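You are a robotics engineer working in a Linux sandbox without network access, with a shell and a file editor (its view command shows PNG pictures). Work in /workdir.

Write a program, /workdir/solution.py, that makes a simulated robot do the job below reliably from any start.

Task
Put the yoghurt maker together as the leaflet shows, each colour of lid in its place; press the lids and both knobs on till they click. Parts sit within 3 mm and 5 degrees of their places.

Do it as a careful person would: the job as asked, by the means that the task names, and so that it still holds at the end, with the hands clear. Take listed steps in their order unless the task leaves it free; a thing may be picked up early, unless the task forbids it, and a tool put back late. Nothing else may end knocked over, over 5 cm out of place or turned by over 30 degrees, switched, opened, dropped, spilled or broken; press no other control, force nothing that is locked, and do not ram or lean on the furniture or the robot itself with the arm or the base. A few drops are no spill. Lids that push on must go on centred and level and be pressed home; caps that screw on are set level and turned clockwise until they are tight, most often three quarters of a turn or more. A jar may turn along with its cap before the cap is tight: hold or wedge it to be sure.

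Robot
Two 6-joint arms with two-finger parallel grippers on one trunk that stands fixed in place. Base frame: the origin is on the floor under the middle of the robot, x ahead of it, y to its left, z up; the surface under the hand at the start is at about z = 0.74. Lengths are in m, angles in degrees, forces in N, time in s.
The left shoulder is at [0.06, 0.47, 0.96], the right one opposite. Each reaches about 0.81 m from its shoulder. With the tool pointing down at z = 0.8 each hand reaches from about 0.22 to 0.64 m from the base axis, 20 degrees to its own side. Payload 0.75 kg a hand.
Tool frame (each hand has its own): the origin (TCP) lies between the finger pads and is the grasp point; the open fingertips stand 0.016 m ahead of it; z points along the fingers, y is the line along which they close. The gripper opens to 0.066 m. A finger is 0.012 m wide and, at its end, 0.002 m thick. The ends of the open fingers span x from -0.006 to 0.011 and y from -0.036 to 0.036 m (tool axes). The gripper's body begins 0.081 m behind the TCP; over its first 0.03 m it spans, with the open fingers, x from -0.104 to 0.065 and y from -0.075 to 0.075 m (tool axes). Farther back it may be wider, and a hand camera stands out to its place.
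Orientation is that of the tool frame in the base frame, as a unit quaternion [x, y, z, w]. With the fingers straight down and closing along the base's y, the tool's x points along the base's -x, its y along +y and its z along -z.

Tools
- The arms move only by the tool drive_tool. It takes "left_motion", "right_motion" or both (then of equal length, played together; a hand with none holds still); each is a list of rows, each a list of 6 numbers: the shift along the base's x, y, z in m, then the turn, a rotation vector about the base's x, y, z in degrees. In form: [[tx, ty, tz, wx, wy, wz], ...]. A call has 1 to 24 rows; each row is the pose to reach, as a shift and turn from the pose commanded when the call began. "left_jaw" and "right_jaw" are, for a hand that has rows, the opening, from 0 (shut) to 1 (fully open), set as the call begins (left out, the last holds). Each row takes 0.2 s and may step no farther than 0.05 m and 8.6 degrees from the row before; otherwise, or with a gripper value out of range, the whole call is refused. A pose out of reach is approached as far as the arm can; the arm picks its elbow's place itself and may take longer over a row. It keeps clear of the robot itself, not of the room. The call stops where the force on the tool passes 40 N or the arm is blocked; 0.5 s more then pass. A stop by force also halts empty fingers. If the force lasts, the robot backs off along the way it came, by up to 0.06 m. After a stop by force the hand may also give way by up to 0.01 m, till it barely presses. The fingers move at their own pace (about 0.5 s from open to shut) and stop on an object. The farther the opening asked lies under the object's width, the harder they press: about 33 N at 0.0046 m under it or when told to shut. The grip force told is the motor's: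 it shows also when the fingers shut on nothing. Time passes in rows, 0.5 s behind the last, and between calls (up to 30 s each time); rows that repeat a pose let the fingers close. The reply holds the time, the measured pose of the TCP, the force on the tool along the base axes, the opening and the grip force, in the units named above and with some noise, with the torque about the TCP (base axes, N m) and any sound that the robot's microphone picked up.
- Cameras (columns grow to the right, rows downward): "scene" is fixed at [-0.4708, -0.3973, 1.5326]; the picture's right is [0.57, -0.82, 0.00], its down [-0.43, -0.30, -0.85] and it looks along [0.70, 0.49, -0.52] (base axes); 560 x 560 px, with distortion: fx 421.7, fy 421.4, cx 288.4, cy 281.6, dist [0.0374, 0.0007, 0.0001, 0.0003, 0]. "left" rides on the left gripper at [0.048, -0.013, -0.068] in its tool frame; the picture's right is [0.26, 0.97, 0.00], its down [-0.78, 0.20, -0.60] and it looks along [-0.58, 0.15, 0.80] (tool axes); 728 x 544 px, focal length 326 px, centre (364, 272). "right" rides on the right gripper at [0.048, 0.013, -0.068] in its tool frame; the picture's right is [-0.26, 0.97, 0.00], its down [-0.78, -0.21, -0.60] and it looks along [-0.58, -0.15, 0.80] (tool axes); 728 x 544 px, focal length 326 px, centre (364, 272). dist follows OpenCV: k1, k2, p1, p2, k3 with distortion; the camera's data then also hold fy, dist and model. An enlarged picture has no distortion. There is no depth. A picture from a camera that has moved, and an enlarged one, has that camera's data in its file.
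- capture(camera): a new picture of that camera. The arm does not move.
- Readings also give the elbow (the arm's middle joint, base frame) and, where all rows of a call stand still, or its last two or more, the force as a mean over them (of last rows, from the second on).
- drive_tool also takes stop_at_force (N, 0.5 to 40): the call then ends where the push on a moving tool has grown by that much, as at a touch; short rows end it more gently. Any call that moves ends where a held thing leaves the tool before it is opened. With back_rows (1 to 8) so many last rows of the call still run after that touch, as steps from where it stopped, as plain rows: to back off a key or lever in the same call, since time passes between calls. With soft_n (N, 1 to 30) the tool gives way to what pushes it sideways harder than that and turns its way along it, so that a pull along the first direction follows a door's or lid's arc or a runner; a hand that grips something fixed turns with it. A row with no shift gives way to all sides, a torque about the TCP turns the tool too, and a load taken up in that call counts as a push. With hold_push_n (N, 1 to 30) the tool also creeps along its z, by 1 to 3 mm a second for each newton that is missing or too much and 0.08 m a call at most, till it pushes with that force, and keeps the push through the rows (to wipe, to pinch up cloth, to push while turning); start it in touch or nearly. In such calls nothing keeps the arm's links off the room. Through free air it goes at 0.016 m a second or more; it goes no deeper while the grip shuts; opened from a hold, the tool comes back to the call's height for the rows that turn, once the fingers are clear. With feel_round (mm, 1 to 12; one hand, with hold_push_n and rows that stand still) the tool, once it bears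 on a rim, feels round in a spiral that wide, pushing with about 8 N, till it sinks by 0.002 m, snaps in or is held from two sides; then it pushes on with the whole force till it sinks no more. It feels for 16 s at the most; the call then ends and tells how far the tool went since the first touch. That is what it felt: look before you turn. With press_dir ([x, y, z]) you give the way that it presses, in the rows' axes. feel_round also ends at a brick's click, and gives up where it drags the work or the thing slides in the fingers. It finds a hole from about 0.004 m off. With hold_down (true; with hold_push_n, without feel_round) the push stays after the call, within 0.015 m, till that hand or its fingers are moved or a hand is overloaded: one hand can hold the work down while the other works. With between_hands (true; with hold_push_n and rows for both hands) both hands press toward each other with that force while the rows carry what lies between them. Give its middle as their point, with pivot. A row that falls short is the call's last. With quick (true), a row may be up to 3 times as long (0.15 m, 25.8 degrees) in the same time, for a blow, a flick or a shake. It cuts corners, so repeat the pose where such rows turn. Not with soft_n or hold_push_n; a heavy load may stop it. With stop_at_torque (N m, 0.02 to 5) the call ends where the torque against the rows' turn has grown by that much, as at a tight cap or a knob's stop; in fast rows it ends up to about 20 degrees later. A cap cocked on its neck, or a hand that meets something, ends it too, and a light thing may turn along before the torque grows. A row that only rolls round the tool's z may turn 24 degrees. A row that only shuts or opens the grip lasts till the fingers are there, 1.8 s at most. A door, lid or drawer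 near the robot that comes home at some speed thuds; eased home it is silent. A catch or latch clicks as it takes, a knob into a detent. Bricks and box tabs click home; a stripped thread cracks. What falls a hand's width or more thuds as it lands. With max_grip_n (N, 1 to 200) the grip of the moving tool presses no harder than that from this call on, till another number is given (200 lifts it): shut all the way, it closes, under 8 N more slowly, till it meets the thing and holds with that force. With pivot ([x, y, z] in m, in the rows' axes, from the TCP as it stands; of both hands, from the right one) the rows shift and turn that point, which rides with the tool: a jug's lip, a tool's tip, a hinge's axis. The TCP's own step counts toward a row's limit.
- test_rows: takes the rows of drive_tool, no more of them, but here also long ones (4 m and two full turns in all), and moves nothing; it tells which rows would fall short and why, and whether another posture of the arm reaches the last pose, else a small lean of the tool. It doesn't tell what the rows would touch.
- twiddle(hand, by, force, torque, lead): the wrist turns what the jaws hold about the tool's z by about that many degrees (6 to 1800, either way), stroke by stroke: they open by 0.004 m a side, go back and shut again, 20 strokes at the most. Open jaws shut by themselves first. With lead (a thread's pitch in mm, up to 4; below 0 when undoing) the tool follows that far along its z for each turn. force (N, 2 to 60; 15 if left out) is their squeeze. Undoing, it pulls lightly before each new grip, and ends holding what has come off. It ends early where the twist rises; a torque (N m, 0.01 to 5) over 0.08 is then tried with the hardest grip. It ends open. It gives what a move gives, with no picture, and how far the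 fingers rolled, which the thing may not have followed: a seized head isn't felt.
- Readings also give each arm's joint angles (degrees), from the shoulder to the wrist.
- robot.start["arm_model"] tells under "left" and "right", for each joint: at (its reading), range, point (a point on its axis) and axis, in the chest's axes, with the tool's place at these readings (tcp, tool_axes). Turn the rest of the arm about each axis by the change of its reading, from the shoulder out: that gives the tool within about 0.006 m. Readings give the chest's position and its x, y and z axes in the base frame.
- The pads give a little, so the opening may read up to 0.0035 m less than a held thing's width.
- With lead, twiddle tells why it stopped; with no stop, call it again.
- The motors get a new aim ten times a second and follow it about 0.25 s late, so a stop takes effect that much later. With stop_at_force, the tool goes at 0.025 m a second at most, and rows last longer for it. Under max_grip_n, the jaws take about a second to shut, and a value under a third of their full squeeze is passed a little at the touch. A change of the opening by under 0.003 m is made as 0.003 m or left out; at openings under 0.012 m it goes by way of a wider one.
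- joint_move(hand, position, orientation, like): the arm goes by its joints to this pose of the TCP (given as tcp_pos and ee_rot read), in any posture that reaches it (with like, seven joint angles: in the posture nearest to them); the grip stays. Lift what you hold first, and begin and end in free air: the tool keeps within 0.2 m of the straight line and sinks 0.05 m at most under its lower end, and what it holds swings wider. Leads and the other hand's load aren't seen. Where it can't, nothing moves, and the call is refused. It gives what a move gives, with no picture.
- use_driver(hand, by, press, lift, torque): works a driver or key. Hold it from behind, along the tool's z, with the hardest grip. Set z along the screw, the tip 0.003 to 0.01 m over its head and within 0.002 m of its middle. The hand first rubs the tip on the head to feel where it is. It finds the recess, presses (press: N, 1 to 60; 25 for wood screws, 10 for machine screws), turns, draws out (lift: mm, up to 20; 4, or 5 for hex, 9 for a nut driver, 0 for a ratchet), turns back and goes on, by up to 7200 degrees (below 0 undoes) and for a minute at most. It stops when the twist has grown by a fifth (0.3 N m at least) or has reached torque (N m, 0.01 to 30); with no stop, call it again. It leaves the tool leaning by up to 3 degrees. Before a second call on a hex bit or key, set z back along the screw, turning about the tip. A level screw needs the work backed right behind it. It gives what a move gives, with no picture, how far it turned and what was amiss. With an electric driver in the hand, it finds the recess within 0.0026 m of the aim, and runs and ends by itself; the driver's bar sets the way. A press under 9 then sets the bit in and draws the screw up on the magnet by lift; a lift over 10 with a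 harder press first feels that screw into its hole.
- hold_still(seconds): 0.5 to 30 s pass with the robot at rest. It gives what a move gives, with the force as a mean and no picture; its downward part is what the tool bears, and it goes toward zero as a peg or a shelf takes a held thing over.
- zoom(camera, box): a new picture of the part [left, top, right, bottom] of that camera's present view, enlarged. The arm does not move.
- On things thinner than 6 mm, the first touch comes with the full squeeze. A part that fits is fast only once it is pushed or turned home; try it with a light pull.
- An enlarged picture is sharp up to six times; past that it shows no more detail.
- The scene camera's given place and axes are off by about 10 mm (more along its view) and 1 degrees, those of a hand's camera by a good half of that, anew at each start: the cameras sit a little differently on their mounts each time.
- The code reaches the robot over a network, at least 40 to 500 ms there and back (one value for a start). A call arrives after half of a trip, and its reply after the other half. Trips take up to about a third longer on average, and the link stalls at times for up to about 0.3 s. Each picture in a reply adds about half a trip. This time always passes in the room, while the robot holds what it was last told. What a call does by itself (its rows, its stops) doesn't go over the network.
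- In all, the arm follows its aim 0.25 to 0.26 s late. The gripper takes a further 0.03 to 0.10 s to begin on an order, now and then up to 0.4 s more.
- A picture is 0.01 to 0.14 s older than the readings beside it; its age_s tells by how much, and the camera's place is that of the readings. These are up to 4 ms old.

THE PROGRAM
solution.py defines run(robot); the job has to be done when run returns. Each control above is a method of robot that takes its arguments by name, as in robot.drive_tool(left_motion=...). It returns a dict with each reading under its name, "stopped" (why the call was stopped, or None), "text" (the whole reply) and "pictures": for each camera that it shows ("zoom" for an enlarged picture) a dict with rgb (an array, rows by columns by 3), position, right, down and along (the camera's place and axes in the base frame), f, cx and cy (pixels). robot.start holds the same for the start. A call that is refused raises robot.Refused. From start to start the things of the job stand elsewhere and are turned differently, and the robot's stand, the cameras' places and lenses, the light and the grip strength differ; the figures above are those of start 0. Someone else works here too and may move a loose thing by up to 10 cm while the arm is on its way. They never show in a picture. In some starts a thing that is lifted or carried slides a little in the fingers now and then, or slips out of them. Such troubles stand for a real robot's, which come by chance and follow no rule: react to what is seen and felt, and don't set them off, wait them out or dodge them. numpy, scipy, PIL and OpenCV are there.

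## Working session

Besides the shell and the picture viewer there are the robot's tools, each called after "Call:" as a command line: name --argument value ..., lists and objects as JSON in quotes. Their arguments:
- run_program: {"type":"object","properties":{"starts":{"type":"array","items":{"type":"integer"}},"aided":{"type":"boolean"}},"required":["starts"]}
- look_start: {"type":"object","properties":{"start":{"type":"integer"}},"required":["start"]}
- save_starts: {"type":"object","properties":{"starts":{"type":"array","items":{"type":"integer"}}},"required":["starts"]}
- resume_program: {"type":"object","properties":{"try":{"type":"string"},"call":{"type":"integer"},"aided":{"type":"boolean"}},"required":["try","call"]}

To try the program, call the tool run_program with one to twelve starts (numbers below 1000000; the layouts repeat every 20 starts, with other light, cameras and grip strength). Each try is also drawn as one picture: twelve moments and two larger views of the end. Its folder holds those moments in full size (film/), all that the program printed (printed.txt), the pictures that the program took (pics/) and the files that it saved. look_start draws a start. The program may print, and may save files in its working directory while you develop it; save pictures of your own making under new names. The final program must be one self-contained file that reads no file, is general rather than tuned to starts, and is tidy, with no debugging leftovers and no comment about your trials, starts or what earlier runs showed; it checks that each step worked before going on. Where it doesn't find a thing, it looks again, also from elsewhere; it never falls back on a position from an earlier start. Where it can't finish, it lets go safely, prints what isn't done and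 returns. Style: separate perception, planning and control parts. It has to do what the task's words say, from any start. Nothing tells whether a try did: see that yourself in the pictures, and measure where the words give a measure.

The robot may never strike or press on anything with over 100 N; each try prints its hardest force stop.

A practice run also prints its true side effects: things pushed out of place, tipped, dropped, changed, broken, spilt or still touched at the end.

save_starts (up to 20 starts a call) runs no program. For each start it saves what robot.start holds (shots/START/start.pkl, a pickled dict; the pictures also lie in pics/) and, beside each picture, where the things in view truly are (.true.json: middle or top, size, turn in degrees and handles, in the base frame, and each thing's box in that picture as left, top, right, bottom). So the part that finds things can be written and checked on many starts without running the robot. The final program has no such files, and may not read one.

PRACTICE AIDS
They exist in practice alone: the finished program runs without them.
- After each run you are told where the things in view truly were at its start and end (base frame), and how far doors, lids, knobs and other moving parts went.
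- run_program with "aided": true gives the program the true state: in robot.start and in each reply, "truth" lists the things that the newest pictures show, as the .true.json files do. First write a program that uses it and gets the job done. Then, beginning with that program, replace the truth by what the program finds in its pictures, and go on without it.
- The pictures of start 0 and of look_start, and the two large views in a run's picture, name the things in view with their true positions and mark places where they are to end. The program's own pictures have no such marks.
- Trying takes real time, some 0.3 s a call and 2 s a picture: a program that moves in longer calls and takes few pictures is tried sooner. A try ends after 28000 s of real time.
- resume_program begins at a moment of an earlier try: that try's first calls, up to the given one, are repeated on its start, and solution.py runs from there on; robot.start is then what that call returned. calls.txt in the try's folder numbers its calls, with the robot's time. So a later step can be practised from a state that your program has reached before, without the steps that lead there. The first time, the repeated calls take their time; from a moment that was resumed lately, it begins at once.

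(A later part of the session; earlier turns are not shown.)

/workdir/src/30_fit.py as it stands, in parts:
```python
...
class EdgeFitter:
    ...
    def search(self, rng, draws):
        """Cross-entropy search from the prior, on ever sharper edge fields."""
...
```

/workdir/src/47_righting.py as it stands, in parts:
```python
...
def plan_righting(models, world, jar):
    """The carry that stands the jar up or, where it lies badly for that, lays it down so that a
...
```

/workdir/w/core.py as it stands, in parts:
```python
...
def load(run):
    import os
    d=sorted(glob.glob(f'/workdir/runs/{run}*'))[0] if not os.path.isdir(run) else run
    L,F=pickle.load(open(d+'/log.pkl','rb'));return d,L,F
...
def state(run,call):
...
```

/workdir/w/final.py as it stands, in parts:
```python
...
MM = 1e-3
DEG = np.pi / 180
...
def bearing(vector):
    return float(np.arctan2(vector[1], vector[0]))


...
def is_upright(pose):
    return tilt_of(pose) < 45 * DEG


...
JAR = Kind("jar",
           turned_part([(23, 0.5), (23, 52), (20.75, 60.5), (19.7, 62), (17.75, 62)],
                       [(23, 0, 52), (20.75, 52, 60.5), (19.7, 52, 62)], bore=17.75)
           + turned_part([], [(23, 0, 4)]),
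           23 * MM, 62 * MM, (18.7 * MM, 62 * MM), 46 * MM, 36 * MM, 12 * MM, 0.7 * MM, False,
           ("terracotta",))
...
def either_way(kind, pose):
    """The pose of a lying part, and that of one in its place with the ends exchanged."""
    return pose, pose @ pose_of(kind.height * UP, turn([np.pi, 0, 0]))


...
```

Call:
run_program --starts '[4,2,9,16,18]' --aided true

```text
start 4: the program ran to its end; ended at 1591 s after 824 calls; force stops 0; side effects: none; picture: runs/024_start4/film.png
truly, at the start (base frame, m): yoghurt maker middle [0.487, 0.024, 0.768], turned -90.0 degrees; stoneware jar middle [0.59, -0.29, 0.777], turned 180.0 degrees; stoneware jar middle [0.59, -0.36, 0.777], turned 180.0 degrees; stoneware jar middle [0.52, -0.29, 0.777], turned 180.0 degrees; stoneware jar middle [0.52, -0.36, 0.777], turned 180.0 degrees; stoneware jar middle [0.59, -0.22, 0.777], turned 180.0 degrees; stoneware jar middle [0.52, -0.22, 0.777], turned 180.0 degrees; stoneware jar middle [0.701, -0.384, 0.771], turned 114.0 degrees; yoghurt maker dome middle [0.506, 0.274, 0.775], turned -86.0 degrees; jar lid middle [0.45, -0.29, 0.752], turned 180.0 degrees; jar lid middle [0.38, -0.22, 0.752], turned 180.0 degrees; jar lid middle [0.45, -0.36, 0.752], turned 180.0 degrees; jar lid middle [0.38, -0.29, 0.752], turned 180.0 degrees; jar lid middle [0.45, -0.15, 0.752], turned 180.0 degrees; jar lid middle [0.45, -0.22, 0.752], turned 180.0 degrees; jar lid middle [0.38, -0.36, 0.752], turned 180.0 degrees
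truly, at the end (base frame, m): yoghurt maker middle [0.487, 0.024, 0.768], turned -90.0 degrees; stoneware jar middle [0.509, 0.023, 0.801], turned -161.0 degrees; stoneware jar middle [0.565, 0.057, 0.801], turned 88.0 degrees; stoneware jar middle [0.453, -0.008, 0.801], turned -175.0 degrees; stoneware jar middle [0.71, -0.305, 0.763], turned -94.0 degrees; stoneware jar middle [0.509, -0.042, 0.801], turned -161.0 degrees; stoneware jar middle [0.509, 0.09, 0.801], turned -107.0 degrees; stoneware jar middle [0.566, -0.008, 0.801], turned 138.0 degrees; yoghurt maker dome middle [0.506, 0.274, 0.775], turned -86.0 degrees; jar lid middle [0.45, -0.29, 0.752], turned 180.0 degrees; jar lid middle [0.38, -0.22, 0.752], turned 180.0 degrees; jar lid middle [0.45, -0.36, 0.752], turned 180.0 degrees; jar lid middle [0.38, -0.29, 0.752], turned 180.0 degrees; jar lid middle [0.45, -0.15, 0.752], turned 180.0 degrees; jar lid middle [0.45, -0.22, 0.752], turned 180.0 degrees; jar lid middle [0.38, -0.36, 0.752], turned 180.0 degrees
Looking again: no way was found to fit the jar 4.
Looking again: no way was found to fit the jar 4.
Looking again: no way was found to fit the jar 4.
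Looking again: no way was found to fit the jar 4.
Looking again: the jar has gone from its place.
Looking again: no way was found to fit the jar 4.
Looking again: no way was found to fit the jar 4.
Stopped no way was found to fit the jar 4

start 2: the program ran to its end; ended at 1230 s after 559 calls; force stops 0; side effects: none; picture: runs/024_start2/film.png
truly, at the start (base frame, m): yoghurt maker middle [0.451, 0.031, 0.768], turned -92.0 degrees; stoneware jar middle [0.54, -0.29, 0.777], turned 180.0 degrees; stoneware jar middle [0.54, -0.36, 0.777], turned 180.0 degrees; stoneware jar middle [0.47, -0.29, 0.777], turned 180.0 degrees; stoneware jar middle [0.47, -0.36, 0.777], turned 180.0 degrees; stoneware jar middle [0.54, -0.22, 0.777], turned 180.0 degrees; stoneware jar middle [0.47, -0.22, 0.777], turned 180.0 degrees; stoneware jar middle [0.54, -0.15, 0.777], turned 180.0 degrees; yoghurt maker dome middle [0.456, 0.304, 0.775], turned -176.0 degrees; jar lid middle [0.4, -0.29, 0.752], turned 180.0 degrees; jar lid middle [0.33, -0.22, 0.752], turned 180.0 degrees; jar lid middle [0.4, -0.36, 0.752], turned 180.0 degrees; jar lid middle [0.33, -0.29, 0.752], turned 180.0 degrees; jar lid middle [0.4, -0.15, 0.752], turned 180.0 degrees; jar lid middle [0.4, -0.22, 0.752], turned 180.0 degrees; jar lid middle [0.33, -0.36, 0.752], turned 180.0 degrees
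truly, at the end (base frame, m): yoghurt maker middle [0.451, 0.031, 0.768], turned -92.0 degrees; stoneware jar middle [0.417, 0.065, 0.801], turned 138.0 degrees; stoneware jar middle [0.53, 0.062, 0.801], turned 132.0 degrees; stoneware jar middle [0.473, 0.03, 0.801], turned -166.0 degrees; stoneware jar middle [0.528, -0.004, 0.801], turned -162.0 degrees; stoneware jar middle [0.417, 0.0, 0.801], turned 164.0 degrees; stoneware jar middle [0.471, -0.035, 0.801], turned -165.0 degrees; stoneware jar middle [0.475, 0.096, 0.801], turned -82.0 degrees; yoghurt maker dome middle [0.456, 0.304, 0.775], turned -176.0 degrees; jar lid middle [0.4, -0.29, 0.752], turned -180.0 degrees; jar lid middle [0.33, -0.22, 0.752], turned -180.0 degrees; jar lid middle [0.401, -0.36, 0.752], turned -180.0 degrees; jar lid middle [0.33, -0.29, 0.752], turned -180.0 degrees; jar lid middle [0.4, -0.15, 0.752], turned -180.0 degrees; jar lid middle [0.4, -0.22, 0.752], turned -180.0 degrees; jar lid middle [0.331, -0.36, 0.752], turned -180.0 degrees
Looking again: the jar has gone from its place.
jars done

start 9: the program ran to its end; ended at 990 s after 485 calls; force stops 0; side effects: none; picture: runs/024_start9/film.png
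truly, at the start (base frame, m): yoghurt maker middle [0.524, 0.101, 0.768], turned -89.0 degrees; stoneware jar middle [0.59, -0.24, 0.777], turned 180.0 degrees; stoneware jar middle [0.59, -0.31, 0.777], turned 180.0 degrees; stoneware jar middle [0.52, -0.24, 0.777], turned 180.0 degrees; stoneware jar middle [0.52, -0.31, 0.777], turned 180.0 degrees; stoneware jar middle [0.59, -0.17, 0.777], turned 180.0 degrees; stoneware jar middle [0.52, -0.17, 0.777], turned 180.0 degrees; stoneware jar middle [0.721, -0.205, 0.771], turned 121.0 degrees; yoghurt maker dome middle [0.533, 0.336, 0.775], turned -91.0 degrees; jar lid middle [0.45, -0.24, 0.752], turned 180.0 degrees; jar lid middle [0.38, -0.17, 0.752], turned 180.0 degrees; jar lid middle [0.45, -0.31, 0.752], turned 180.0 degrees; jar lid middle [0.38, -0.24, 0.752], turned 180.0 degrees; jar lid middle [0.45, -0.1, 0.752], turned 180.0 degrees; jar lid middle [0.45, -0.17, 0.752], turned 180.0 degrees; jar lid middle [0.38, -0.31, 0.752], turned 180.0 degrees
truly, at the end (base frame, m): yoghurt maker middle [0.524, 0.101, 0.768], turned -89.0 degrees; stoneware jar middle [0.488, 0.133, 0.801], turned -116.0 degrees; stoneware jar middle [0.545, 0.101, 0.801], turned 75.0 degrees; stoneware jar middle [0.6, 0.135, 0.801], turned -137.0 degrees; stoneware jar middle [0.489, 0.068, 0.801], turned -103.0 degrees; stoneware jar middle [0.547, 0.036, 0.801], turned -131.0 degrees; stoneware jar middle [0.602, 0.071, 0.801], turned -147.0 degrees; stoneware jar middle [0.544, 0.166, 0.801], turned 124.0 degrees; yoghurt maker dome middle [0.533, 0.336, 0.775], turned -91.0 degrees; jar lid middle [0.45, -0.24, 0.752], turned 180.0 degrees; jar lid middle [0.38, -0.17, 0.752], turned 180.0 degrees; jar lid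 middle [0.45, -0.31, 0.752], turned 180.0 degrees; jar lid middle [0.38, -0.24, 0.752], turned 180.0 degrees; jar lid middle [0.45, -0.1, 0.752], turned 180.0 degrees; jar lid middle [0.45, -0.17, 0.752], turned 180.0 degrees; jar lid middle [0.38, -0.31, 0.752], turned 180.0 degrees
Looking again: the jar has gone from its place.
jars done

start 16: the program ran to its end; ended at 1427 s after 666 calls; force stops 0; side effects: none; picture: runs/024_start16/film.png
truly, at the start (base frame, m): yoghurt maker middle [0.448, 0.035, 0.768], turned -90.0 degrees; stoneware jar middle [0.54, -0.29, 0.777], turned 180.0 degrees; stoneware jar middle [0.54, -0.36, 0.777], turned 180.0 degrees; stoneware jar middle [0.47, -0.29, 0.777], turned 180.0 degrees; stoneware jar middle [0.47, -0.36, 0.777], turned 180.0 degrees; stoneware jar middle [0.54, -0.22, 0.777], turned 180.0 degrees; stoneware jar middle [0.47, -0.22, 0.777], turned 180.0 degrees; stoneware jar middle [0.672, -0.41, 0.771], turned -67.0 degrees; yoghurt maker dome middle [0.446, 0.286, 0.775], turned -68.0 degrees; jar lid middle [0.4, -0.29, 0.752], turned 180.0 degrees; jar lid middle [0.33, -0.22, 0.752], turned 180.0 degrees; jar lid middle [0.4, -0.36, 0.752], turned 180.0 degrees; jar lid middle [0.33, -0.29, 0.752], turned 180.0 degrees; jar lid middle [0.4, -0.15, 0.752], turned 180.0 degrees; jar lid middle [0.4, -0.22, 0.752], turned 180.0 degrees; jar lid middle [0.33, -0.36, 0.752], turned 180.0 degrees
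truly, at the end (base frame, m): yoghurt maker middle [0.447, 0.034, 0.768], turned -90.0 degrees; stoneware jar middle [0.47, 0.034, 0.801], turned 70.0 degrees; stoneware jar middle [0.412, 0.067, 0.801], turned -106.0 degrees; stoneware jar middle [0.468, 0.1, 0.801], turned -111.0 degrees; stoneware jar middle [0.468, -0.031, 0.801], turned -159.0 degrees; stoneware jar middle [0.524, 0.067, 0.801], turned -140.0 degrees; stoneware jar middle [0.412, 0.001, 0.801], turned 136.0 degrees; stoneware jar middle [0.526, 0.001, 0.801], turned 61.0 degrees; yoghurt maker dome middle [0.446, 0.286, 0.775], turned -68.0 degrees; jar lid middle [0.374, -0.27, 0.752], turned -174.0 degrees; jar lid middle [0.33, -0.22, 0.752], turned 180.0 degrees; jar lid middle [0.391, -0.369, 0.752], turned -170.0 degrees; jar lid middle [0.329, -0.29, 0.752], turned -179.0 degrees; jar lid middle [0.4, -0.15, 0.752], turned 180.0 degrees; jar lid middle [0.4, -0.22, 0.752], turned 180.0 degrees; jar lid middle [0.33, -0.36, 0.752], turned 180.0 degrees
Looking again: the jar has slipped from the fingers.
Looking again: the jar has slipped from the fingers.
Looking again: the jar has slipped from the fingers.
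jars done

start 18: the program ran to its end; ended at 1501 s after 716 calls; force stops 0; side effects: none; picture: runs/024_start18/film.png
truly, at the start (base frame, m): yoghurt maker middle [0.47, 0.024, 0.768], turned -92.0 degrees; stoneware jar middle [0.54, -0.29, 0.777], turned 180.0 degrees; stoneware jar middle [0.54, -0.36, 0.777], turned 180.0 degrees; stoneware jar middle [0.47, -0.29, 0.777], turned 180.0 degrees; stoneware jar middle [0.47, -0.36, 0.777], turned 180.0 degrees; stoneware jar middle [0.54, -0.22, 0.777], turned 180.0 degrees; stoneware jar middle [0.47, -0.22, 0.777], turned 180.0 degrees; stoneware jar middle [0.696, -0.34, 0.771], turned -46.0 degrees; yoghurt maker dome middle [0.452, 0.272, 0.775], turned 15.0 degrees; jar lid middle [0.4, -0.29, 0.752], turned 180.0 degrees; jar lid middle [0.33, -0.22, 0.752], turned 180.0 degrees; jar lid middle [0.4, -0.36, 0.752], turned 180.0 degrees; jar lid middle [0.33, -0.29, 0.752], turned 180.0 degrees; jar lid middle [0.4, -0.15, 0.752], turned 180.0 degrees; jar lid middle [0.4, -0.22, 0.752], turned 180.0 degrees; jar lid middle [0.33, -0.36, 0.752], turned 180.0 degrees
truly, at the end (base frame, m): yoghurt maker middle [0.47, 0.024, 0.768], turned -92.0 degrees; stoneware jar middle [0.435, -0.008, 0.801], turned 174.0 degrees; stoneware jar middle [0.493, 0.023, 0.801], turned -169.0 degrees; stoneware jar middle [0.436, 0.056, 0.801], turned -44.0 degrees; stoneware jar middle [0.49, -0.041, 0.801], turned -150.0 degrees; stoneware jar middle [0.493, 0.088, 0.801], turned 165.0 degrees; stoneware jar middle [0.549, 0.054, 0.801], turned 123.0 degrees; stoneware jar middle [0.547, -0.012, 0.801], turned -11.0 degrees; yoghurt maker dome middle [0.452, 0.272, 0.775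], turned 15.0 degrees; jar lid middle [0.4, -0.29, 0.752], turned 180.0 degrees; jar lid middle [0.33, -0.22, 0.752], turned 180.0 degrees; jar lid middle [0.4, -0.36, 0.752], turned 180.0 degrees; jar lid middle [0.33, -0.29, 0.752], turned 180.0 degrees; jar lid middle [0.4, -0.15, 0.752], turned 180.0 degrees; jar lid middle [0.4, -0.22, 0.752], turned 180.0 degrees; jar lid middle [0.33, -0.36, 0.752], turned 180.0 degrees
Looking again: the jar has gone from its place.
Looking again: the jar has gone from its place.
Looking again: the jar has slipped from the fingers.
jars done
```

```bash
cd /workdir; grep -n "=====\|TROUBLE\|NOTE\|truth\|bar \|sighted\|put " runs/024_start4/log.txt | cut -c1-260 | tail -90
```

```text
162:[ 226  434.7] put [ 1.27  0.28 -0.93] [-10.4  -3.6   7.4]
163:[ 227  436.3]       truth stoneware jar [ 710. -302.  763.] tilt 90 yaw -94.00
177:[ 251  469.6] bar [336.5  28.  767. ] 90.00 [[(0.29, 23), (0.58, 18), (0.35, 14)], [(0.26, 18), (0.35, 27), (0.17, 17)]]
178:[ 251  469.6] bar [ 245.  -138.5  767. ] 90.00 [[(0.19, 15)], [(0.22, 30)]]
179:[ 251  469.6] bar [245. -29. 767.] 90.00 [[(0.26, 23), (0.32, 16), (0.42, 11)], [(0.23, 28), (0.36, 8), (0.23, 21)]]
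180:[ 251  469.6] bar [ 711.5 -303.5  767. ] 0.00 [[(0.49, 47), (0.72, 63), (0.73, 43), (0.93, 26), (0.76, 31), (0.56, 20)], [(0.73, 103), (0.71, 100), (0.63, 71), (0.66, 39), (0.69, 45), (0.46, 22)]]
181:[ 251  469.6] ===== jar 6 terracotta right tilt 16.00 from [ 590.66 -217.9   744.84] spot None
182:[ 254  491.3] sighted 0.84 261 [-0.49  0.69  0.52] 745.36 terracotta
192:[ 268  508.9]       truth stoneware jar [509. -41. 807.] tilt 1 yaw -161.00
194:[ 269  512.1]       truth stoneware jar [509. -42. 801.] tilt 0 yaw -161.00
198:[ 273  516.2] ===== FAR [ 754.36 -209.34  740.  ] 52.00
199:[ 277  529.9] sighted 0.70 144 [ 0.97 -0.12  0.55] 745.28 terracotta
207:[ 288  550.9]       truth stoneware jar [ 751. -215.  776.] tilt 1 yaw -128.00
208:[ 289  551.9]       truth stoneware jar [ 753. -213.  771.] tilt 0 yaw -128.00
209:[ 289  551.9] put [0.18 1.35 0.04] [-19.1  -4.5   4.1]
222:[ 316  590.5] bar [336.5  28.  767. ] 90.00 [[(0.29, 20), (0.65, 20), (0.44, 16)], [(0.26, 18), (0.37, 28), (0.2, 18)]]
223:[ 316  590.5] bar [ 245. -137.  767.] 90.00 [[(0.31, 24)], [(0.19, 26)]]
224:[ 316  590.5] bar [245.  -51.5 767. ] 90.00 [[(0.22, 20), (0.43, 16), (0.16, 10)], [(0.21, 28), (0.21, 21), (0.67, 10)]]
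225:[ 316  590.5] bar [ 711.5 -303.5  767. ] 0.00 [[(0.62, 62), (0.74, 62), (0.7, 43), (0.64, 35), (0.86, 24), (0.71, 29)], [(0.74, 93), (0.69, 94), (0.64, 72), (0.63, 53), (0.63, 39), (0.63, 41)]]
226:[ 316  590.5] ===== jar 5 terracotta right tilt 12.00 from [ 519.67 -289.1   745.16] spot None
227:[ 319  612.5] sighted 0.85 263 [0.52 1.46 0.02] 745.18 terracotta
238:[ 347  644.6]       truth stoneware jar [452.  -9. 808.] tilt 4 yaw -175.00
240:[ 348  648.1]       truth stoneware jar [452.  -8. 801.] tilt 1 yaw -175.00
244:[ 352  651.4] NOTE no lay
245:[ 352  651.4] ===== jar 3 terracotta right tilt 52.00 from [ 750.66 -210.09  741.53] spot [0.4  0.13 0.74]
246:[ 354  659.5] sighted 0.64 130 [ 4.32  1.71 -3.14] 738.39 terracotta
254:[ 366  682.4]       truth stoneware jar [395. 125. 775.] tilt 1 yaw -112.00
255:[ 367  683.4]       truth stoneware jar [396. 130. 771.] tilt 0 yaw -111.00
256:[ 369  685.3] put [1.03 3.27 1.43] [-0.3 -2.5  3.8]
257:[ 371  688.2] ===== jar 3 terracotta left tilt 8.00 from [396.03 133.27 740.  ] spot None
258:[ 374  696.9] sighted 0.87 290 [ 1.05  0.21 -0.45] 739.55 terracotta
268:[ 388  714.9]       truth stoneware jar [509.  90. 801.] tilt 1 yaw -107.00
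273:[ 393  721.5] TROUBLE no way was found to fit the jar 4
285:[ 420  757.7] bar [335.   35.5 767. ] 90.00 [[(0.25, 21), (0.14, 17), (0.5, 18)], [(0.24, 18), (0.23, 17), (0.28, 23)]]
286:[ 420  757.7] bar [ 245.  -141.5  767. ] 90.00 [[(0.33, 26)], [(0.25, 33)]]
287:[ 420  757.7] bar [249.5 220.  767. ] 90.00 [[(0.29, 22)], [(0.23, 30)]]
288:[ 420  757.7] bar [ 713.  -303.5  767. ] 0.00 [[(0.75, 62), (0.76, 45), (0.82, 23), (0.69, 29), (0.58, 21), (0.66, 23)], [(0.62, 84), (0.61, 68), (0.61, 38), (0.7, 44), (0.64, 37), (0.65, 37)]]
289:[ 420  757.7] TROUBLE no way was found to fit the jar 4
301:[ 447  807.6] bar [335.   35.5 767. ] 90.00 [[(0.24, 19), (0.13, 16), (0.39, 14), (0.42, 14)], [(0.25, 19), (0.2, 12), (0.31, 25), (0.18, 18)]]
302:[ 447  807.6] bar [ 245. -137.  767.] 90.00 [[(0.28, 22)], [(0.23, 31)]]
303:[ 447  807.6] bar [249.5 211.  767. ] 90.00 [[(0.26, 21)], [(0.21, 29)]]
304:[ 447  807.6] bar [ 200. -119.  767.] 90.00 [[(0.45, 26)], [(0.24, 27)]]
315:[ 488  878.6] bar [249.5 217.  767. ] 90.00 [[(0.31, 24)], [(0.2, 26)]]
316:[ 488  878.6] bar [335.  34. 767.] 90.00 [[(0.17, 26), (0.2, 14), (0.16, 15), (0.24, 19), (0.13, 16), (0.53, 19)], [(0.24, 24), (0.53, 17), (0.15, 24), (0.23, 17), (0.22, 13), (0.35, 28)]]
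317:[ 488  878.6] bar [ 311.  -339.5  767. ] 90.00 [[(0.2, 24), (0.15, 15), (0.18, 20)], [(0.38, 17), (0.15, 23), (0.24, 23)]]
318:[ 488  878.6] bar [195.5 179.5 767. ] 90.00 [[(0.31, 20)], [(0.27, 31)]]
329:[ 527  957.0] bar [335.   35.5 767. ] 90.00 [[(0.34, 26), (0.16, 25), (0.52, 15), (0.17, 16), (0.24, 19), (0.13, 16)], [(0.46, 23), (0.24, 24), (0.64, 14), (0.15, 23), (0.25, 19), (0.2, 12)]]
330:[ 527  957.0] bar [249.5 238.  767. ] 90.00 [[(0.49, 22), (0.37, 23), (0.35, 20), (0.25, 25)], [(0.36, 20), (0.37, 18), (0.24, 30), (0.36, 20)]]
331:[ 527  957.0] bar [ 239.  -147.5  767. ] 90.00 [[(0.37, 19), (0.3, 24)], [(0.26, 23), (0.23, 31)]]
332:[ 527  957.0] bar [ 303.5 -356.   767. ] 90.00 [[(0.2, 20), (0.12, 16), (0.15, 19), (0.32, 23)], [(0.16, 24), (0.17, 16), (0.21, 18), (0.44, 14)]]
333:[ 527  957.0] TROUBLE no way was found to fit the jar 4
345:[ 554 1024.0] bar [335.   35.5 767. ] 90.00 [[(0.26, 20), (0.15, 18), (0.53, 19)], [(0.23, 15), (0.18, 15), (0.33, 28)]]
346:[ 554 1024.0] bar [ 245. -140.  767.] 90.00 [[(0.23, 19)], [(0.22, 28)]]
347:[ 554 1024.0] bar [249.5 218.5 767. ] 90.00 [[(0.33, 26)], [(0.26, 36)]]
348:[ 554 1024.0] bar [198.5  76.  767. ] 90.00 [[(0.39, 37), (0.37, 19)], [(0.26, 18), (0.25, 28)]]
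359:[ 593 1089.3] bar [251.  233.5 767. ] 90.00 [[(0.39, 29)], [(0.26, 35)]]
360:[ 593 1089.3] bar [335.   35.5 767. ] 90.00 [[(0.17, 27), (0.25, 17), (0.22, 21), (0.26, 20), (0.15, 18), (0.53, 19)], [(0.24, 24), (0.52, 11), (0.17, 26), (0.23, 15), (0.18, 15), (0.33, 28)]]
361:[ 593 1089.3] bar [195.5 191.5 767. ] 90.00 [[(0.45, 22)], [(0.18, 18)]]
362:[ 593 1089.3] bar [ 311.  -345.5  767. ] 90.00 [[(0.13, 15), (0.16, 16), (0.16, 21)], [(0.5, 23), (0.16, 25), (0.22, 21)]]
373:[ 633 1171.5] bar [249.5 239.5 767. ] 90.00 [[(0.43, 20), (0.36, 16), (0.36, 22), (0.32, 32)], [(0.36, 20), (0.37, 16), (0.26, 34), (0.35, 19)]]
374:[ 633 1171.5] bar [335.  34. 767.] 90.00 [[(0.29, 24), (0.19, 29), (0.24, 16), (0.22, 21), (0.27, 20), (0.15, 19)], [(0.33, 27), (0.22, 22), (0.43, 9), (0.16, 25), (0.25, 17), (0.17, 10)]]
375:[ 633 1171.5] bar [ 239.  -147.5  767. ] 90.00 [[(0.4, 21), (0.29, 24)], [(0.36, 32), (0.24, 33)]]
376:[ 633 1171.5] bar [735.5 661.  767. ] 0.00 [[(0.35, 23), (0.26, 9), (0.33, 7), (0.36, 12), (0.26, 8), (0.29, 8)], [(0.26, 28), (0.22, 6), (0.22, 14), (0.45, 20), (0.25, 12), (0.24, 10)]]
377:[ 633 1171.5] TROUBLE no way was found to fit the jar 4
389:[ 660 1236.2] bar [ 245. -143.  767.] 90.00 [[(0.36, 30)], [(0.23, 31)]]
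390:[ 660 1236.2] bar [335.  34. 767.] 90.00 [[(0.33, 24), (0.11, 13), (0.39, 16)], [(0.24, 18), (0.19, 11), (0.24, 20)]]
391:[ 660 1236.2] bar [249.5 218.5 767. ] 90.00 [[(0.4, 32)], [(0.24, 34)]]
392:[ 660 1236.2] bar [608. 652. 767.] 0.00 [[(0.3, 15), (0.46, 16), (0.36, 10)], [(0.26, 21), (0.29, 14), (0.25, 10)]]
403:[ 700 1307.5] bar [249.5 230.5 767. ] 90.00 [[(0.34, 26)], [(0.25, 31)]]
404:[ 700 1307.5] bar [335.  34. 767.] 90.00 [[(0.14, 22), (0.19, 13), (0.21, 20), (0.33, 24), (0.11, 13), (0.39, 16)], [(0.22, 22), (0.54, 13), (0.17, 26), (0.24, 18), (0.19, 11), (0.24, 20)]]
405:[ 700 1307.5] bar [ 311. -344.  767.] 90.00 [[(0.17, 17), (0.18, 24)], [(0.13, 20), (0.24, 23)]]
406:[ 700 1307.5] bar [195.5 202.  767. ] 90.00 [[(0.45, 17)], [(0.22, 22)]]
418:[ 739 1386.5] ===== jar 4 terracotta right tilt 0.00 from [ 298.32 -561.93  735.59] spot [ 0.35 -0.06  0.74]
419:[ 742 1420.1] sighted 0.18 55 [ -8.74   1.31 -10.97] 724.61 terracotta
420:[ 744 1422.4] TROUBLE the jar has gone from its place
432:[ 770 1466.5] bar [336.5  28.  767. ] 90.00 [[(0.26, 21), (0.44, 17), (0.39, 15)], [(0.26, 19), (0.25, 22), (0.15, 13)]]
433:[ 770 1466.5] bar [ 245.  -141.5  767. ] 90.00 [[(0.37, 30)], [(0.26, 34)]]
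434:[ 770 1466.5] bar [245.  -30.5 767. ] 90.00 [[(0.29, 26), (0.23, 25), (0.41, 11)], [(0.31, 38), (0.26, 8), (0.27, 25)]]
435:[ 770 1466.5] bar [ 713.  -303.5  767. ] 0.00 [[(0.71, 60), (0.82, 49), (0.88, 23), (0.72, 31), (0.56, 20)], [(0.66, 91), (0.62, 69), (0.59, 32), (0.71, 46), (0.61, 35)]]
436:[ 770 1466.5] TROUBLE no way was found to fit the jar 4
448:[ 796 1518.8] bar [336.5  29.5 767. ] 90.00 [[(0.28, 22), (0.53, 19), (0.43, 16)], [(0.29, 20), (0.31, 26), (0.18, 16)]]
449:[ 796 1518.8] bar [ 245. -143.  767.] 90.00 [[(0.3, 25)], [(0.27, 36)]]
450:[ 796 1518.8] bar [245.  -30.5 767. ] 90.00 [[(0.18, 16), (0.15, 15), (0.36, 9)], [(0.18, 23), (0.21, 8), (0.25, 23)]]
451:[ 796 1518.8] bar [ 713.  -303.5  767. ] 0.00 [[(0.74, 63), (0.77, 46), (0.86, 25), (0.59, 24), (0.59, 20)], [(0.7, 96), (0.61, 69), (0.66, 42), (0.68, 45), (0.69, 38)]]
452:[ 796 1518.8] TROUBLE no way was found to fit the jar 4
464:[ 822 1574.2] bar [336.5  32.5 767. ] 90.00 [[(0.27, 20), (0.47, 16), (0.61, 17)], [(0.25, 19), (0.32, 26), (0.21, 18)]]
465:[ 822 1574.2] bar [ 245. -143.  767.] 90.00 [[(0.36, 30)], [(0.24, 34)]]
466:[ 822 1574.2] bar [245. -29. 767.] 90.00 [[(0.25, 23), (0.22, 20), (0.42, 11)], [(0.21, 27), (0.35, 14), (0.2, 18)]]
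467:[ 822 1574.2] bar [ 711.5 -303.5  767. ] 0.00 [[(0.69, 58), (0.77, 46), (0.81, 22), (0.81, 22), (0.67, 28), (0.54, 19)], [(0.61, 82), (0.66, 75), (0.54, 44), (0.63, 39), (0.71, 46), (0.62, 34)]]
468:[ 822 1574.2] TROUBLE no way was found to fit the jar 4
```

```bash
cd /workdir && ls runs/024_start4/*.pkl; cat w/b1.py | head -40; sed -n 155,164p runs/024_start4/log.txt | cut -c1-200; grep -n "LAY" runs/024_start4/log.txt
```

```text
runs/024_start4/log.pkl
runs/024_start4/state_164.pkl
runs/024_start4/state_209.pkl
runs/024_start4/state_273.pkl
runs/024_start4/state_352.pkl
runs/024_start4/state_393.pkl
runs/024_start4/state_420.pkl
runs/024_start4/state_527.pkl
runs/024_start4/state_58.pkl
runs/024_start4/state_633.pkl
runs/024_start4/state_739.pkl
runs/024_start4/state_770.pkl
runs/024_start4/state_79.pkl
runs/024_start4/state_796.pkl
runs/024_start4/state_822.pkl
import glob,re,ast
rows=[]
for d in sorted(glob.glob('runs/02[03]_*')):
    L=open(d+'/log.txt').read().split('\n');lying=[]
    for l in L:
        m=re.search(r'truth stoneware jar \[(.*)\] tilt (\d+)',l)
        if m and int(m[2])>80:lying.append([float(x) for x in m[1].split()])
    if '020' in d:lying.append([242,-43,763])
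    for l in L:
        m=re.search(r'\] bar \[(.*?)\] [\d.]+ (\[\[.*)',l)
        if not m:continue
        p=[float(x) for x in m[1].split()];W=ast.literal_eval(m[2])
        real=any(q[2]<775 and (p[0]-q[0])**2+(p[1]-q[1])**2<22**2 for q in lying)
        w=max(W,key=lambda w:sum(s*n/(n+5) for s,n in w))
        n=sum(k for s,k in w);tot=sum(k/s for s,k in w if s)
        rows.append((real,round(n/max(tot,1),2),n,round(max([s*k/(k+5) for s,k in w],default=0),2)))
print('real ',sorted(set(r[1:] for r in rows if r[0]))[:60])
print('false',sorted(set(r[1:] for r in rows if not r[0]))[::-1][:25],sum(not r[0] for r in rows))
[ 221  425.4]       truth stoneware jar [ 614. -317.  879.] tilt 89 yaw -93.00
[ 222  425.4] held 0.51 161 [ 3.97 -1.    5.81  0.66  9.65 -0.  ] 44.00
[ 222  425.4] mind 0.00 0
[ 223  427.3]       truth stoneware jar [ 705. -308.  879.] tilt 98 yaw -92.00
[ 224  432.1]       truth stoneware jar [ 712. -307.  782.] tilt 99 yaw -92.00
[ 225  433.7]       truth stoneware jar [ 710. -307.  770.] tilt 99 yaw -91.00
[ 226  434.7]       truth stoneware jar [ 709. -307.  765.] tilt 99 yaw -92.00
[ 226  434.7] put [ 1.27  0.28 -0.93] [-10.4  -3.6   7.4]
[ 227  436.3]       truth stoneware jar [ 710. -302.  763.] tilt 90 yaw -94.00
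[ 251  469.6] part dome knob green [ 520.21 -148.65  744.17] 0.86
56:[  79  147.0] ===== LAY right [ 590.35 -357.97  744.69] [ 736.03 -303.17  763.  ] 212.89
147:[ 209  393.4] ===== LAY right [ 521.26 -358.66  743.65] [ 740.96 -306.55  763.  ] 177.14
```

View /workdir/runs/024_start4/film.png

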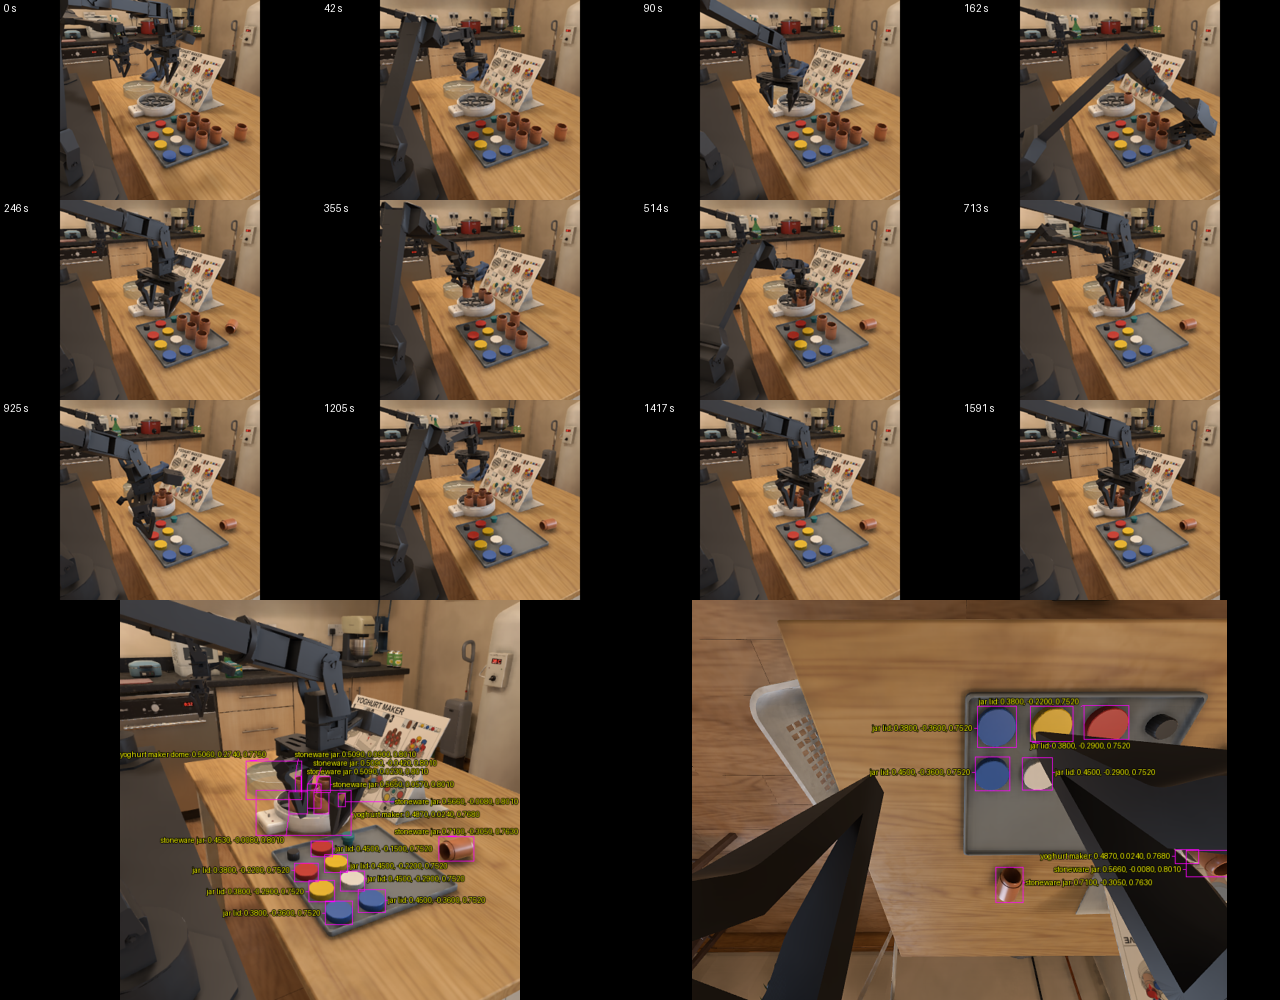

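```bash
cd /workdir && cat > w/b2.py <<'EOF'
import glob,re,ast,numpy as np
rows=[]
for d in sorted(glob.glob('runs/02[034]_*')):
    lying=[];rank=0;last=None
    if '020' in d:continue
    for l in open(d+'/log.txt'):
        m=re.search(r'truth stoneware jar \[(.*)\] tilt (\d+) yaw (\S+)',l)
        if m and int(m[2])>80:
            p=[float(x) for x in m[1].split()]
            if p[2]<775:lying.append(p+[float(m[3])])
        m=re.search(r'\[ *(\d+) .*?\] bar \[(.*?)\] ([\d.]+) (\[\[.*)',l)
        if not m:continue
        rank=rank+1 if m[1]==last else 0;last=m[1]
        p=[float(x) for x in m[2].split()];W=ast.literal_eval(m[4])
        q=[q for q in lying if (p[0]-q[0])**2+(p[1]-q[1])**2<22**2]
        if not q:continue
        c=np.cos(np.radians(q[-1][3]-90-float(m[3])))
        true=0 if c>0 else 1
        f=[lambda s,n:s*n/(n+5),lambda s,n:s*n,lambda s,n:s*s*n,lambda s,n:s**3*n]
        r=[sum(g(*x) for x in W[true])/max(sum(g(*x) for x in W[1-true]),1e-6) for g in f]
        print(d[5:],m[1],'rank',rank,p[:2],'cos %.2f'%c,np.round(r,2),'best worth %.2f'%max(f[0](*x) for x in W[true]))
EOF
python3 w/b2.py
```

```text
023_start1 188 rank 0 [501.5, -89.0] cos 0.99 [1.34 1.48 1.81 2.26] best worth 0.79
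023_start1 213 rank 0 [500.0, -83.0] cos 0.99 [1.3  1.63 2.05 2.58] best worth 0.77
023_start1 238 rank 0 [500.0, -83.0] cos 0.99 [1.31 1.69 2.12 2.64] best worth 0.77
023_start1 365 rank 0 [416.0, -237.5] cos -1.00 [0.79 0.68 0.55 0.45] best worth 0.67
023_start1 390 rank 0 [416.0, -237.5] cos -1.00 [0.77 0.78 0.6  0.45] best worth 0.62
023_start1 417 rank 0 [416.0, -237.5] cos -1.00 [0.7  0.64 0.46 0.32] best worth 0.58
023_start1 465 rank 0 [416.0, -237.5] cos -1.00 [0.8  0.7  0.57 0.45] best worth 0.61
023_start1 490 rank 0 [416.0, -237.5] cos -1.00 [0.72 0.72 0.53 0.39] best worth 0.62
023_start1 517 rank 0 [416.0, -237.5] cos -1.00 [0.71 0.67 0.49 0.35] best worth 0.62
023_start1 726 rank 0 [488.0, -237.5] cos -1.00 [1.61 1.75 2.8  4.44] best worth 0.76
023_start1 751 rank 0 [488.0, -237.5] cos -1.00 [1.49 1.5  2.16 3.06] best worth 0.80
023_start1 778 rank 0 [488.0, -237.5] cos -1.00 [1.5  1.55 2.26 3.21] best worth 0.80
023_start10 128 rank 0 [531.5, -263.0] cos -1.00 [0.9  0.56 0.52 0.47] best worth 0.66
023_start10 264 rank 0 [528.5, -341.0] cos -1.00 [0.96 0.67 0.67 0.68] best worth 0.79
023_start10 439 rank 0 [597.5, -264.5] cos 0.99 [1.29 2.26 2.72 3.23] best worth 0.85
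023_start12 157 rank 0 [464.0, -312.5] cos -0.99 [1.53 2.42 3.64 5.48] best worth 0.89
023_start12 295 rank 0 [531.5, -243.5] cos -0.99 [0.86 0.57 0.5  0.43] best worth 0.63
023_start12 337 rank 0 [515.0, -225.5] cos -1.00 [0.88 0.66 0.61 0.56] best worth 0.77
023_start12 569 rank 0 [614.0, -42.5] cos -0.99 [1.07 1.62 1.6  1.58] best worth 0.74
023_start15 179 rank 0 [618.5, -305.0] cos 1.00 [0.72 0.55 0.4  0.29] best worth 0.58
023_start15 202 rank 0 [618.5, -305.0] cos 1.00 [0.7  0.45 0.33 0.25] best worth 0.61
023_start15 229 rank 0 [618.5, -305.0] cos 1.00 [0.69 0.43 0.32 0.23] best worth 0.61
023_start15 381 rank 0 [492.5, -362.0] cos -1.00 [1.15 1.64 1.92 2.28] best worth 0.83
023_start15 404 rank 0 [492.5, -360.5] cos -1.00 [1.24 1.58 1.95 2.42] best worth 0.85
023_start15 432 rank 0 [492.5, -360.5] cos -1.00 [1.26 1.67 2.07 2.58] best worth 0.85
023_start15 643 rank 0 [426.5, -360.5] cos 1.00 [1.33 1.77 2.26 2.88] best worth 0.80
023_start15 666 rank 0 [425.0, -362.0] cos 1.00 [1.27 1.77 2.18 2.63] best worth 0.83
023_start15 694 rank 0 [426.5, -362.0] cos 1.00 [1.4  1.97 2.69 3.66] best worth 0.83
023_start15 737 rank 0 [444.5, -348.5] cos 1.00 [1.25 1.47 1.79 2.12] best worth 0.75
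023_start15 760 rank 0 [443.0, -350.0] cos 1.00 [1.34 1.84 2.41 3.11] best worth 0.82
023_start15 788 rank 0 [444.5, -350.0] cos 1.00 [1.44 2.08 2.96 4.18] best worth 0.84
023_start4 131 rank 0 [524.0, -221.0] cos -0.99 [0.85 0.54 0.48 0.42] best worth 0.64
023_start4 253 rank 1 [590.0, -360.5] cos -0.99 [1.5  1.82 2.66 3.75] best worth 0.83
023_start4 447 rank 0 [594.5, -212.0] cos 1.00 [0.8  0.52 0.43 0.36] best worth 0.69
023_start4 470 rank 0 [593.0, -213.5] cos 1.00 [0.77 0.44 0.37 0.32] best worth 0.82
023_start7 150 rank 0 [474.5, -114.5] cos 1.00 [0.84 0.48 0.41 0.35] best worth 0.68
023_start7 312 rank 0 [471.5, -261.5] cos -1.00 [0.82 0.47 0.38 0.31] best worth 0.67
023_start7 536 rank 0 [543.5, -117.5] cos -1.00 [1.23 1.67 2.02 2.45] best worth 0.77
024_start16 98 rank 0 [678.5, -483.5] cos -0.99 [1.61 1.76 2.81 4.44] best worth 0.81
024_start16 205 rank 0 [462.5, -224.0] cos -0.99 [0.73 0.49 0.37 0.28] best worth 0.60
024_start16 381 rank 0 [302.0, -65.0] cos -0.99 [1.53 2.37 3.47 5.06] best worth 0.78
024_start16 533 rank 0 [407.0, -311.0] cos -1.00 [1.49 1.61 2.23 3.07] best worth 0.91
024_start18 130 rank 0 [363.5, -68.0] cos -1.00 [0.81 0.69 0.58 0.5 ] best worth 0.76
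024_start18 169 rank 0 [363.5, -68.0] cos -1.00 [0.79 0.74 0.62 0.52] best worth 0.71
024_start18 244 rank 0 [365.0, -68.0] cos -1.00 [0.8  0.68 0.57 0.49] best worth 0.73
024_start18 393 rank 0 [468.5, -299.0] cos -1.00 [0.87 0.53 0.49 0.46] best worth 0.82
024_start18 554 rank 0 [545.0, -221.0] cos -0.99 [1.44 2.27 3.16 4.37] best worth 0.83
024_start18 595 rank 0 [489.5, -216.5] cos 0.99 [0.72 0.54 0.4  0.3 ] best worth 0.65
024_start2 138 rank 0 [540.5, -360.5] cos -1.00 [1.56 1.33 1.9  2.68] best worth 0.85
024_start2 260 rank 0 [540.5, -288.5] cos -1.00 [1.42 1.4  1.89 2.52] best worth 0.80
024_start2 447 rank 0 [546.5, -149.0] cos -0.99 [1.32 1.86 2.38 3.  ] best worth 0.77
024_start4 122 rank 2 [711.5, -320.0] cos -1.00 [1.07 1.76 1.79 1.82] best worth 0.71
024_start4 251 rank 3 [711.5, -303.5] cos -1.00 [0.97 1.62 1.56 1.45] best worth 0.70
024_start4 316 rank 3 [711.5, -303.5] cos -1.00 [0.97 1.48 1.42 1.35] best worth 0.70
024_start4 420 rank 3 [713.0, -303.5] cos -1.00 [0.95 1.33 1.16 1.  ] best worth 0.63
024_start4 770 rank 3 [713.0, -303.5] cos -1.00 [0.91 1.29 1.1  0.93] best worth 0.64
024_start4 796 rank 3 [713.0, -303.5] cos -1.00 [1.   1.5  1.36 1.22] best worth 0.67
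024_start4 822 rank 3 [711.5, -303.5] cos -1.00 [0.94 1.44 1.25 1.09] best worth 0.64
024_start9 268 rank 0 [473.0, -20.0] cos -0.99 [1.27 2.09 2.52 3.02] best worth 0.78
```

```bash
cd /workdir && cat > w/b3.py <<'EOF'
exec(open('w/core.py').read())
import time
A=state('024_start4',393);w=A.world
for jar in [p for p in w.loose if not is_upright(p.pose)]:
    for way in either_way(JAR,jar.pose):
        jar.pose=way;t=time.time();leg=plan_righting(A.arms,w,jar)
        print(way[:3,3]/MM,round(bearing(way[:3,2])/DEG),leg and (round(leg.cost,2),leg.spot/MM),round(time.time()-t,1))
# close views of lying parts: the two ways, by both criteria
for d in sorted(glob.glob('runs/02[034]_*')):
    _,L,F=load(d)
    ly=[f for f in F if abs(f['expected'][2,2])<.5 and f['twists'].shape[1]==5 and len(f['shape']['rings'])==5 and len(f['shape']['solids'])==4 and len(f['screens'])]
    import itertools
    for n,g in itertools.groupby(ly,key=lambda f:f['n']):
        g=list(g)
        if len(g)==2:
            s=[(f['fit']['support'],f['fit']['matched']) for f in g]
            print(d[5:],n,[(round(a,2),b) for a,b in s],'worth %.2f'%(s[0][0]/s[1][0]),'evid %.2f'%(s[0][0]*s[0][1]/s[1][0]/s[1][1]))
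    del L,F
EOF
python3 w/b3.py
```

```text
[ 679.78 -302.39  766.4 ] -4 None 0.4
[ 741.57 -306.8   763.73] 176 (np.float64(0.61), array([ 520.55, -355.85,  745.89])) 0.1
020_start13 26 [(0.83, 135), (0.49, 117)] worth 1.69 evid 1.95
020_start13 44 [(0.76, 150), (0.61, 73)] worth 1.25 evid 2.57
023_start1 241 [(0.68, 172), (0.63, 74)] worth 1.08 evid 2.52
023_start1 421 [(0.68, 154), (0.61, 80)] worth 1.12 evid 2.16
023_start1 522 [(0.69, 153), (0.62, 81)] worth 1.10 evid 2.08
023_start1 784 [(0.85, 248), (0.87, 105)] worth 0.98 evid 2.30
023_start10 131 [(0.83, 249), (0.8, 105)] worth 1.04 evid 2.47
023_start10 270 [(0.84, 255), (0.68, 82)] worth 1.24 evid 3.86
023_start10 442 [(0.79, 232), (0.78, 100)] worth 1.01 evid 2.35
023_start12 161 [(0.72, 157), (0.64, 81)] worth 1.13 evid 2.19
023_start12 298 [(0.84, 227), (0.83, 102)] worth 1.02 evid 2.26
023_start12 340 [(0.83, 225), (0.72, 82)] worth 1.16 evid 3.18
023_start12 572 [(0.86, 235), (0.83, 100)] worth 1.03 evid 2.42
023_start15 232 [(0.83, 235), (0.83, 100)] worth 1.00 evid 2.35
023_start15 435 [(0.86, 241), (0.85, 104)] worth 1.01 evid 2.35
023_start15 699 [(0.73, 176), (0.6, 81)] worth 1.22 evid 2.66
023_start15 791 [(0.75, 181), (0.61, 83)] worth 1.24 evid 2.70
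023_start4 134 [(0.86, 248), (0.85, 105)] worth 1.01 evid 2.37
023_start4 258 [(0.76, 185), (0.54, 74)] worth 1.40 evid 3.51
023_start4 472 [(0.86, 245), (0.84, 102)] worth 1.02 evid 2.45
023_start4 498 [(0.25, 60), (0.43, 64)] worth 0.60 evid 0.56
023_start4 556 [(0.21, 55), (0.32, 55)] worth 0.67 evid 0.67
023_start4 614 [(0.26, 78), (0.41, 61)] worth 0.63 evid 0.81
023_start4 819 [(0.25, 66), (0.36, 56)] worth 0.71 evid 0.84
023_start4 876 [(0.41, 63), (0.21, 61)] worth 1.97 evid 2.04
023_start7 153 [(0.86, 263), (0.84, 110)] worth 1.03 evid 2.46
023_start7 315 [(0.87, 259), (0.82, 108)] worth 1.05 evid 2.52
023_start7 539 [(0.85, 253), (0.78, 103)] worth 1.09 evid 2.67
024_start16 103 [(0.72, 180), (0.54, 92)] worth 1.33 evid 2.59
024_start16 122 [(0.83, 201), (0.64, 87)] worth 1.29 evid 2.98
024_start16 211 [(0.87, 271), (0.88, 113)] worth 0.98 evid 2.35
024_start16 386 [(0.83, 242), (0.82, 103)] worth 1.01 evid 2.37
024_start16 536 [(0.8, 221), (0.67, 104)] worth 1.19 evid 2.54
024_start16 554 [(0.84, 236), (0.8, 102)] worth 1.05 evid 2.43
024_start18 249 [(0.66, 150), (0.57, 84)] worth 1.15 evid 2.05
024_start18 397 [(0.78, 170), (0.5, 71)] worth 1.54 evid 3.69
024_start18 557 [(0.83, 226), (0.82, 99)] worth 1.01 evid 2.31
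024_start18 598 [(0.86, 237), (0.84, 99)] worth 1.02 evid 2.45
024_start2 143 [(0.75, 185), (0.59, 82)] worth 1.27 evid 2.87
024_start2 265 [(0.8, 195), (0.56, 79)] worth 1.44 evid 3.56
024_start2 452 [(0.86, 254), (0.82, 107)] worth 1.05 evid 2.50
024_start4 125 [(0.86, 244), (0.83, 100)] worth 1.03 evid 2.51
024_start9 271 [(0.81, 235), (0.78, 95)] worth 1.04 evid 2.57
```

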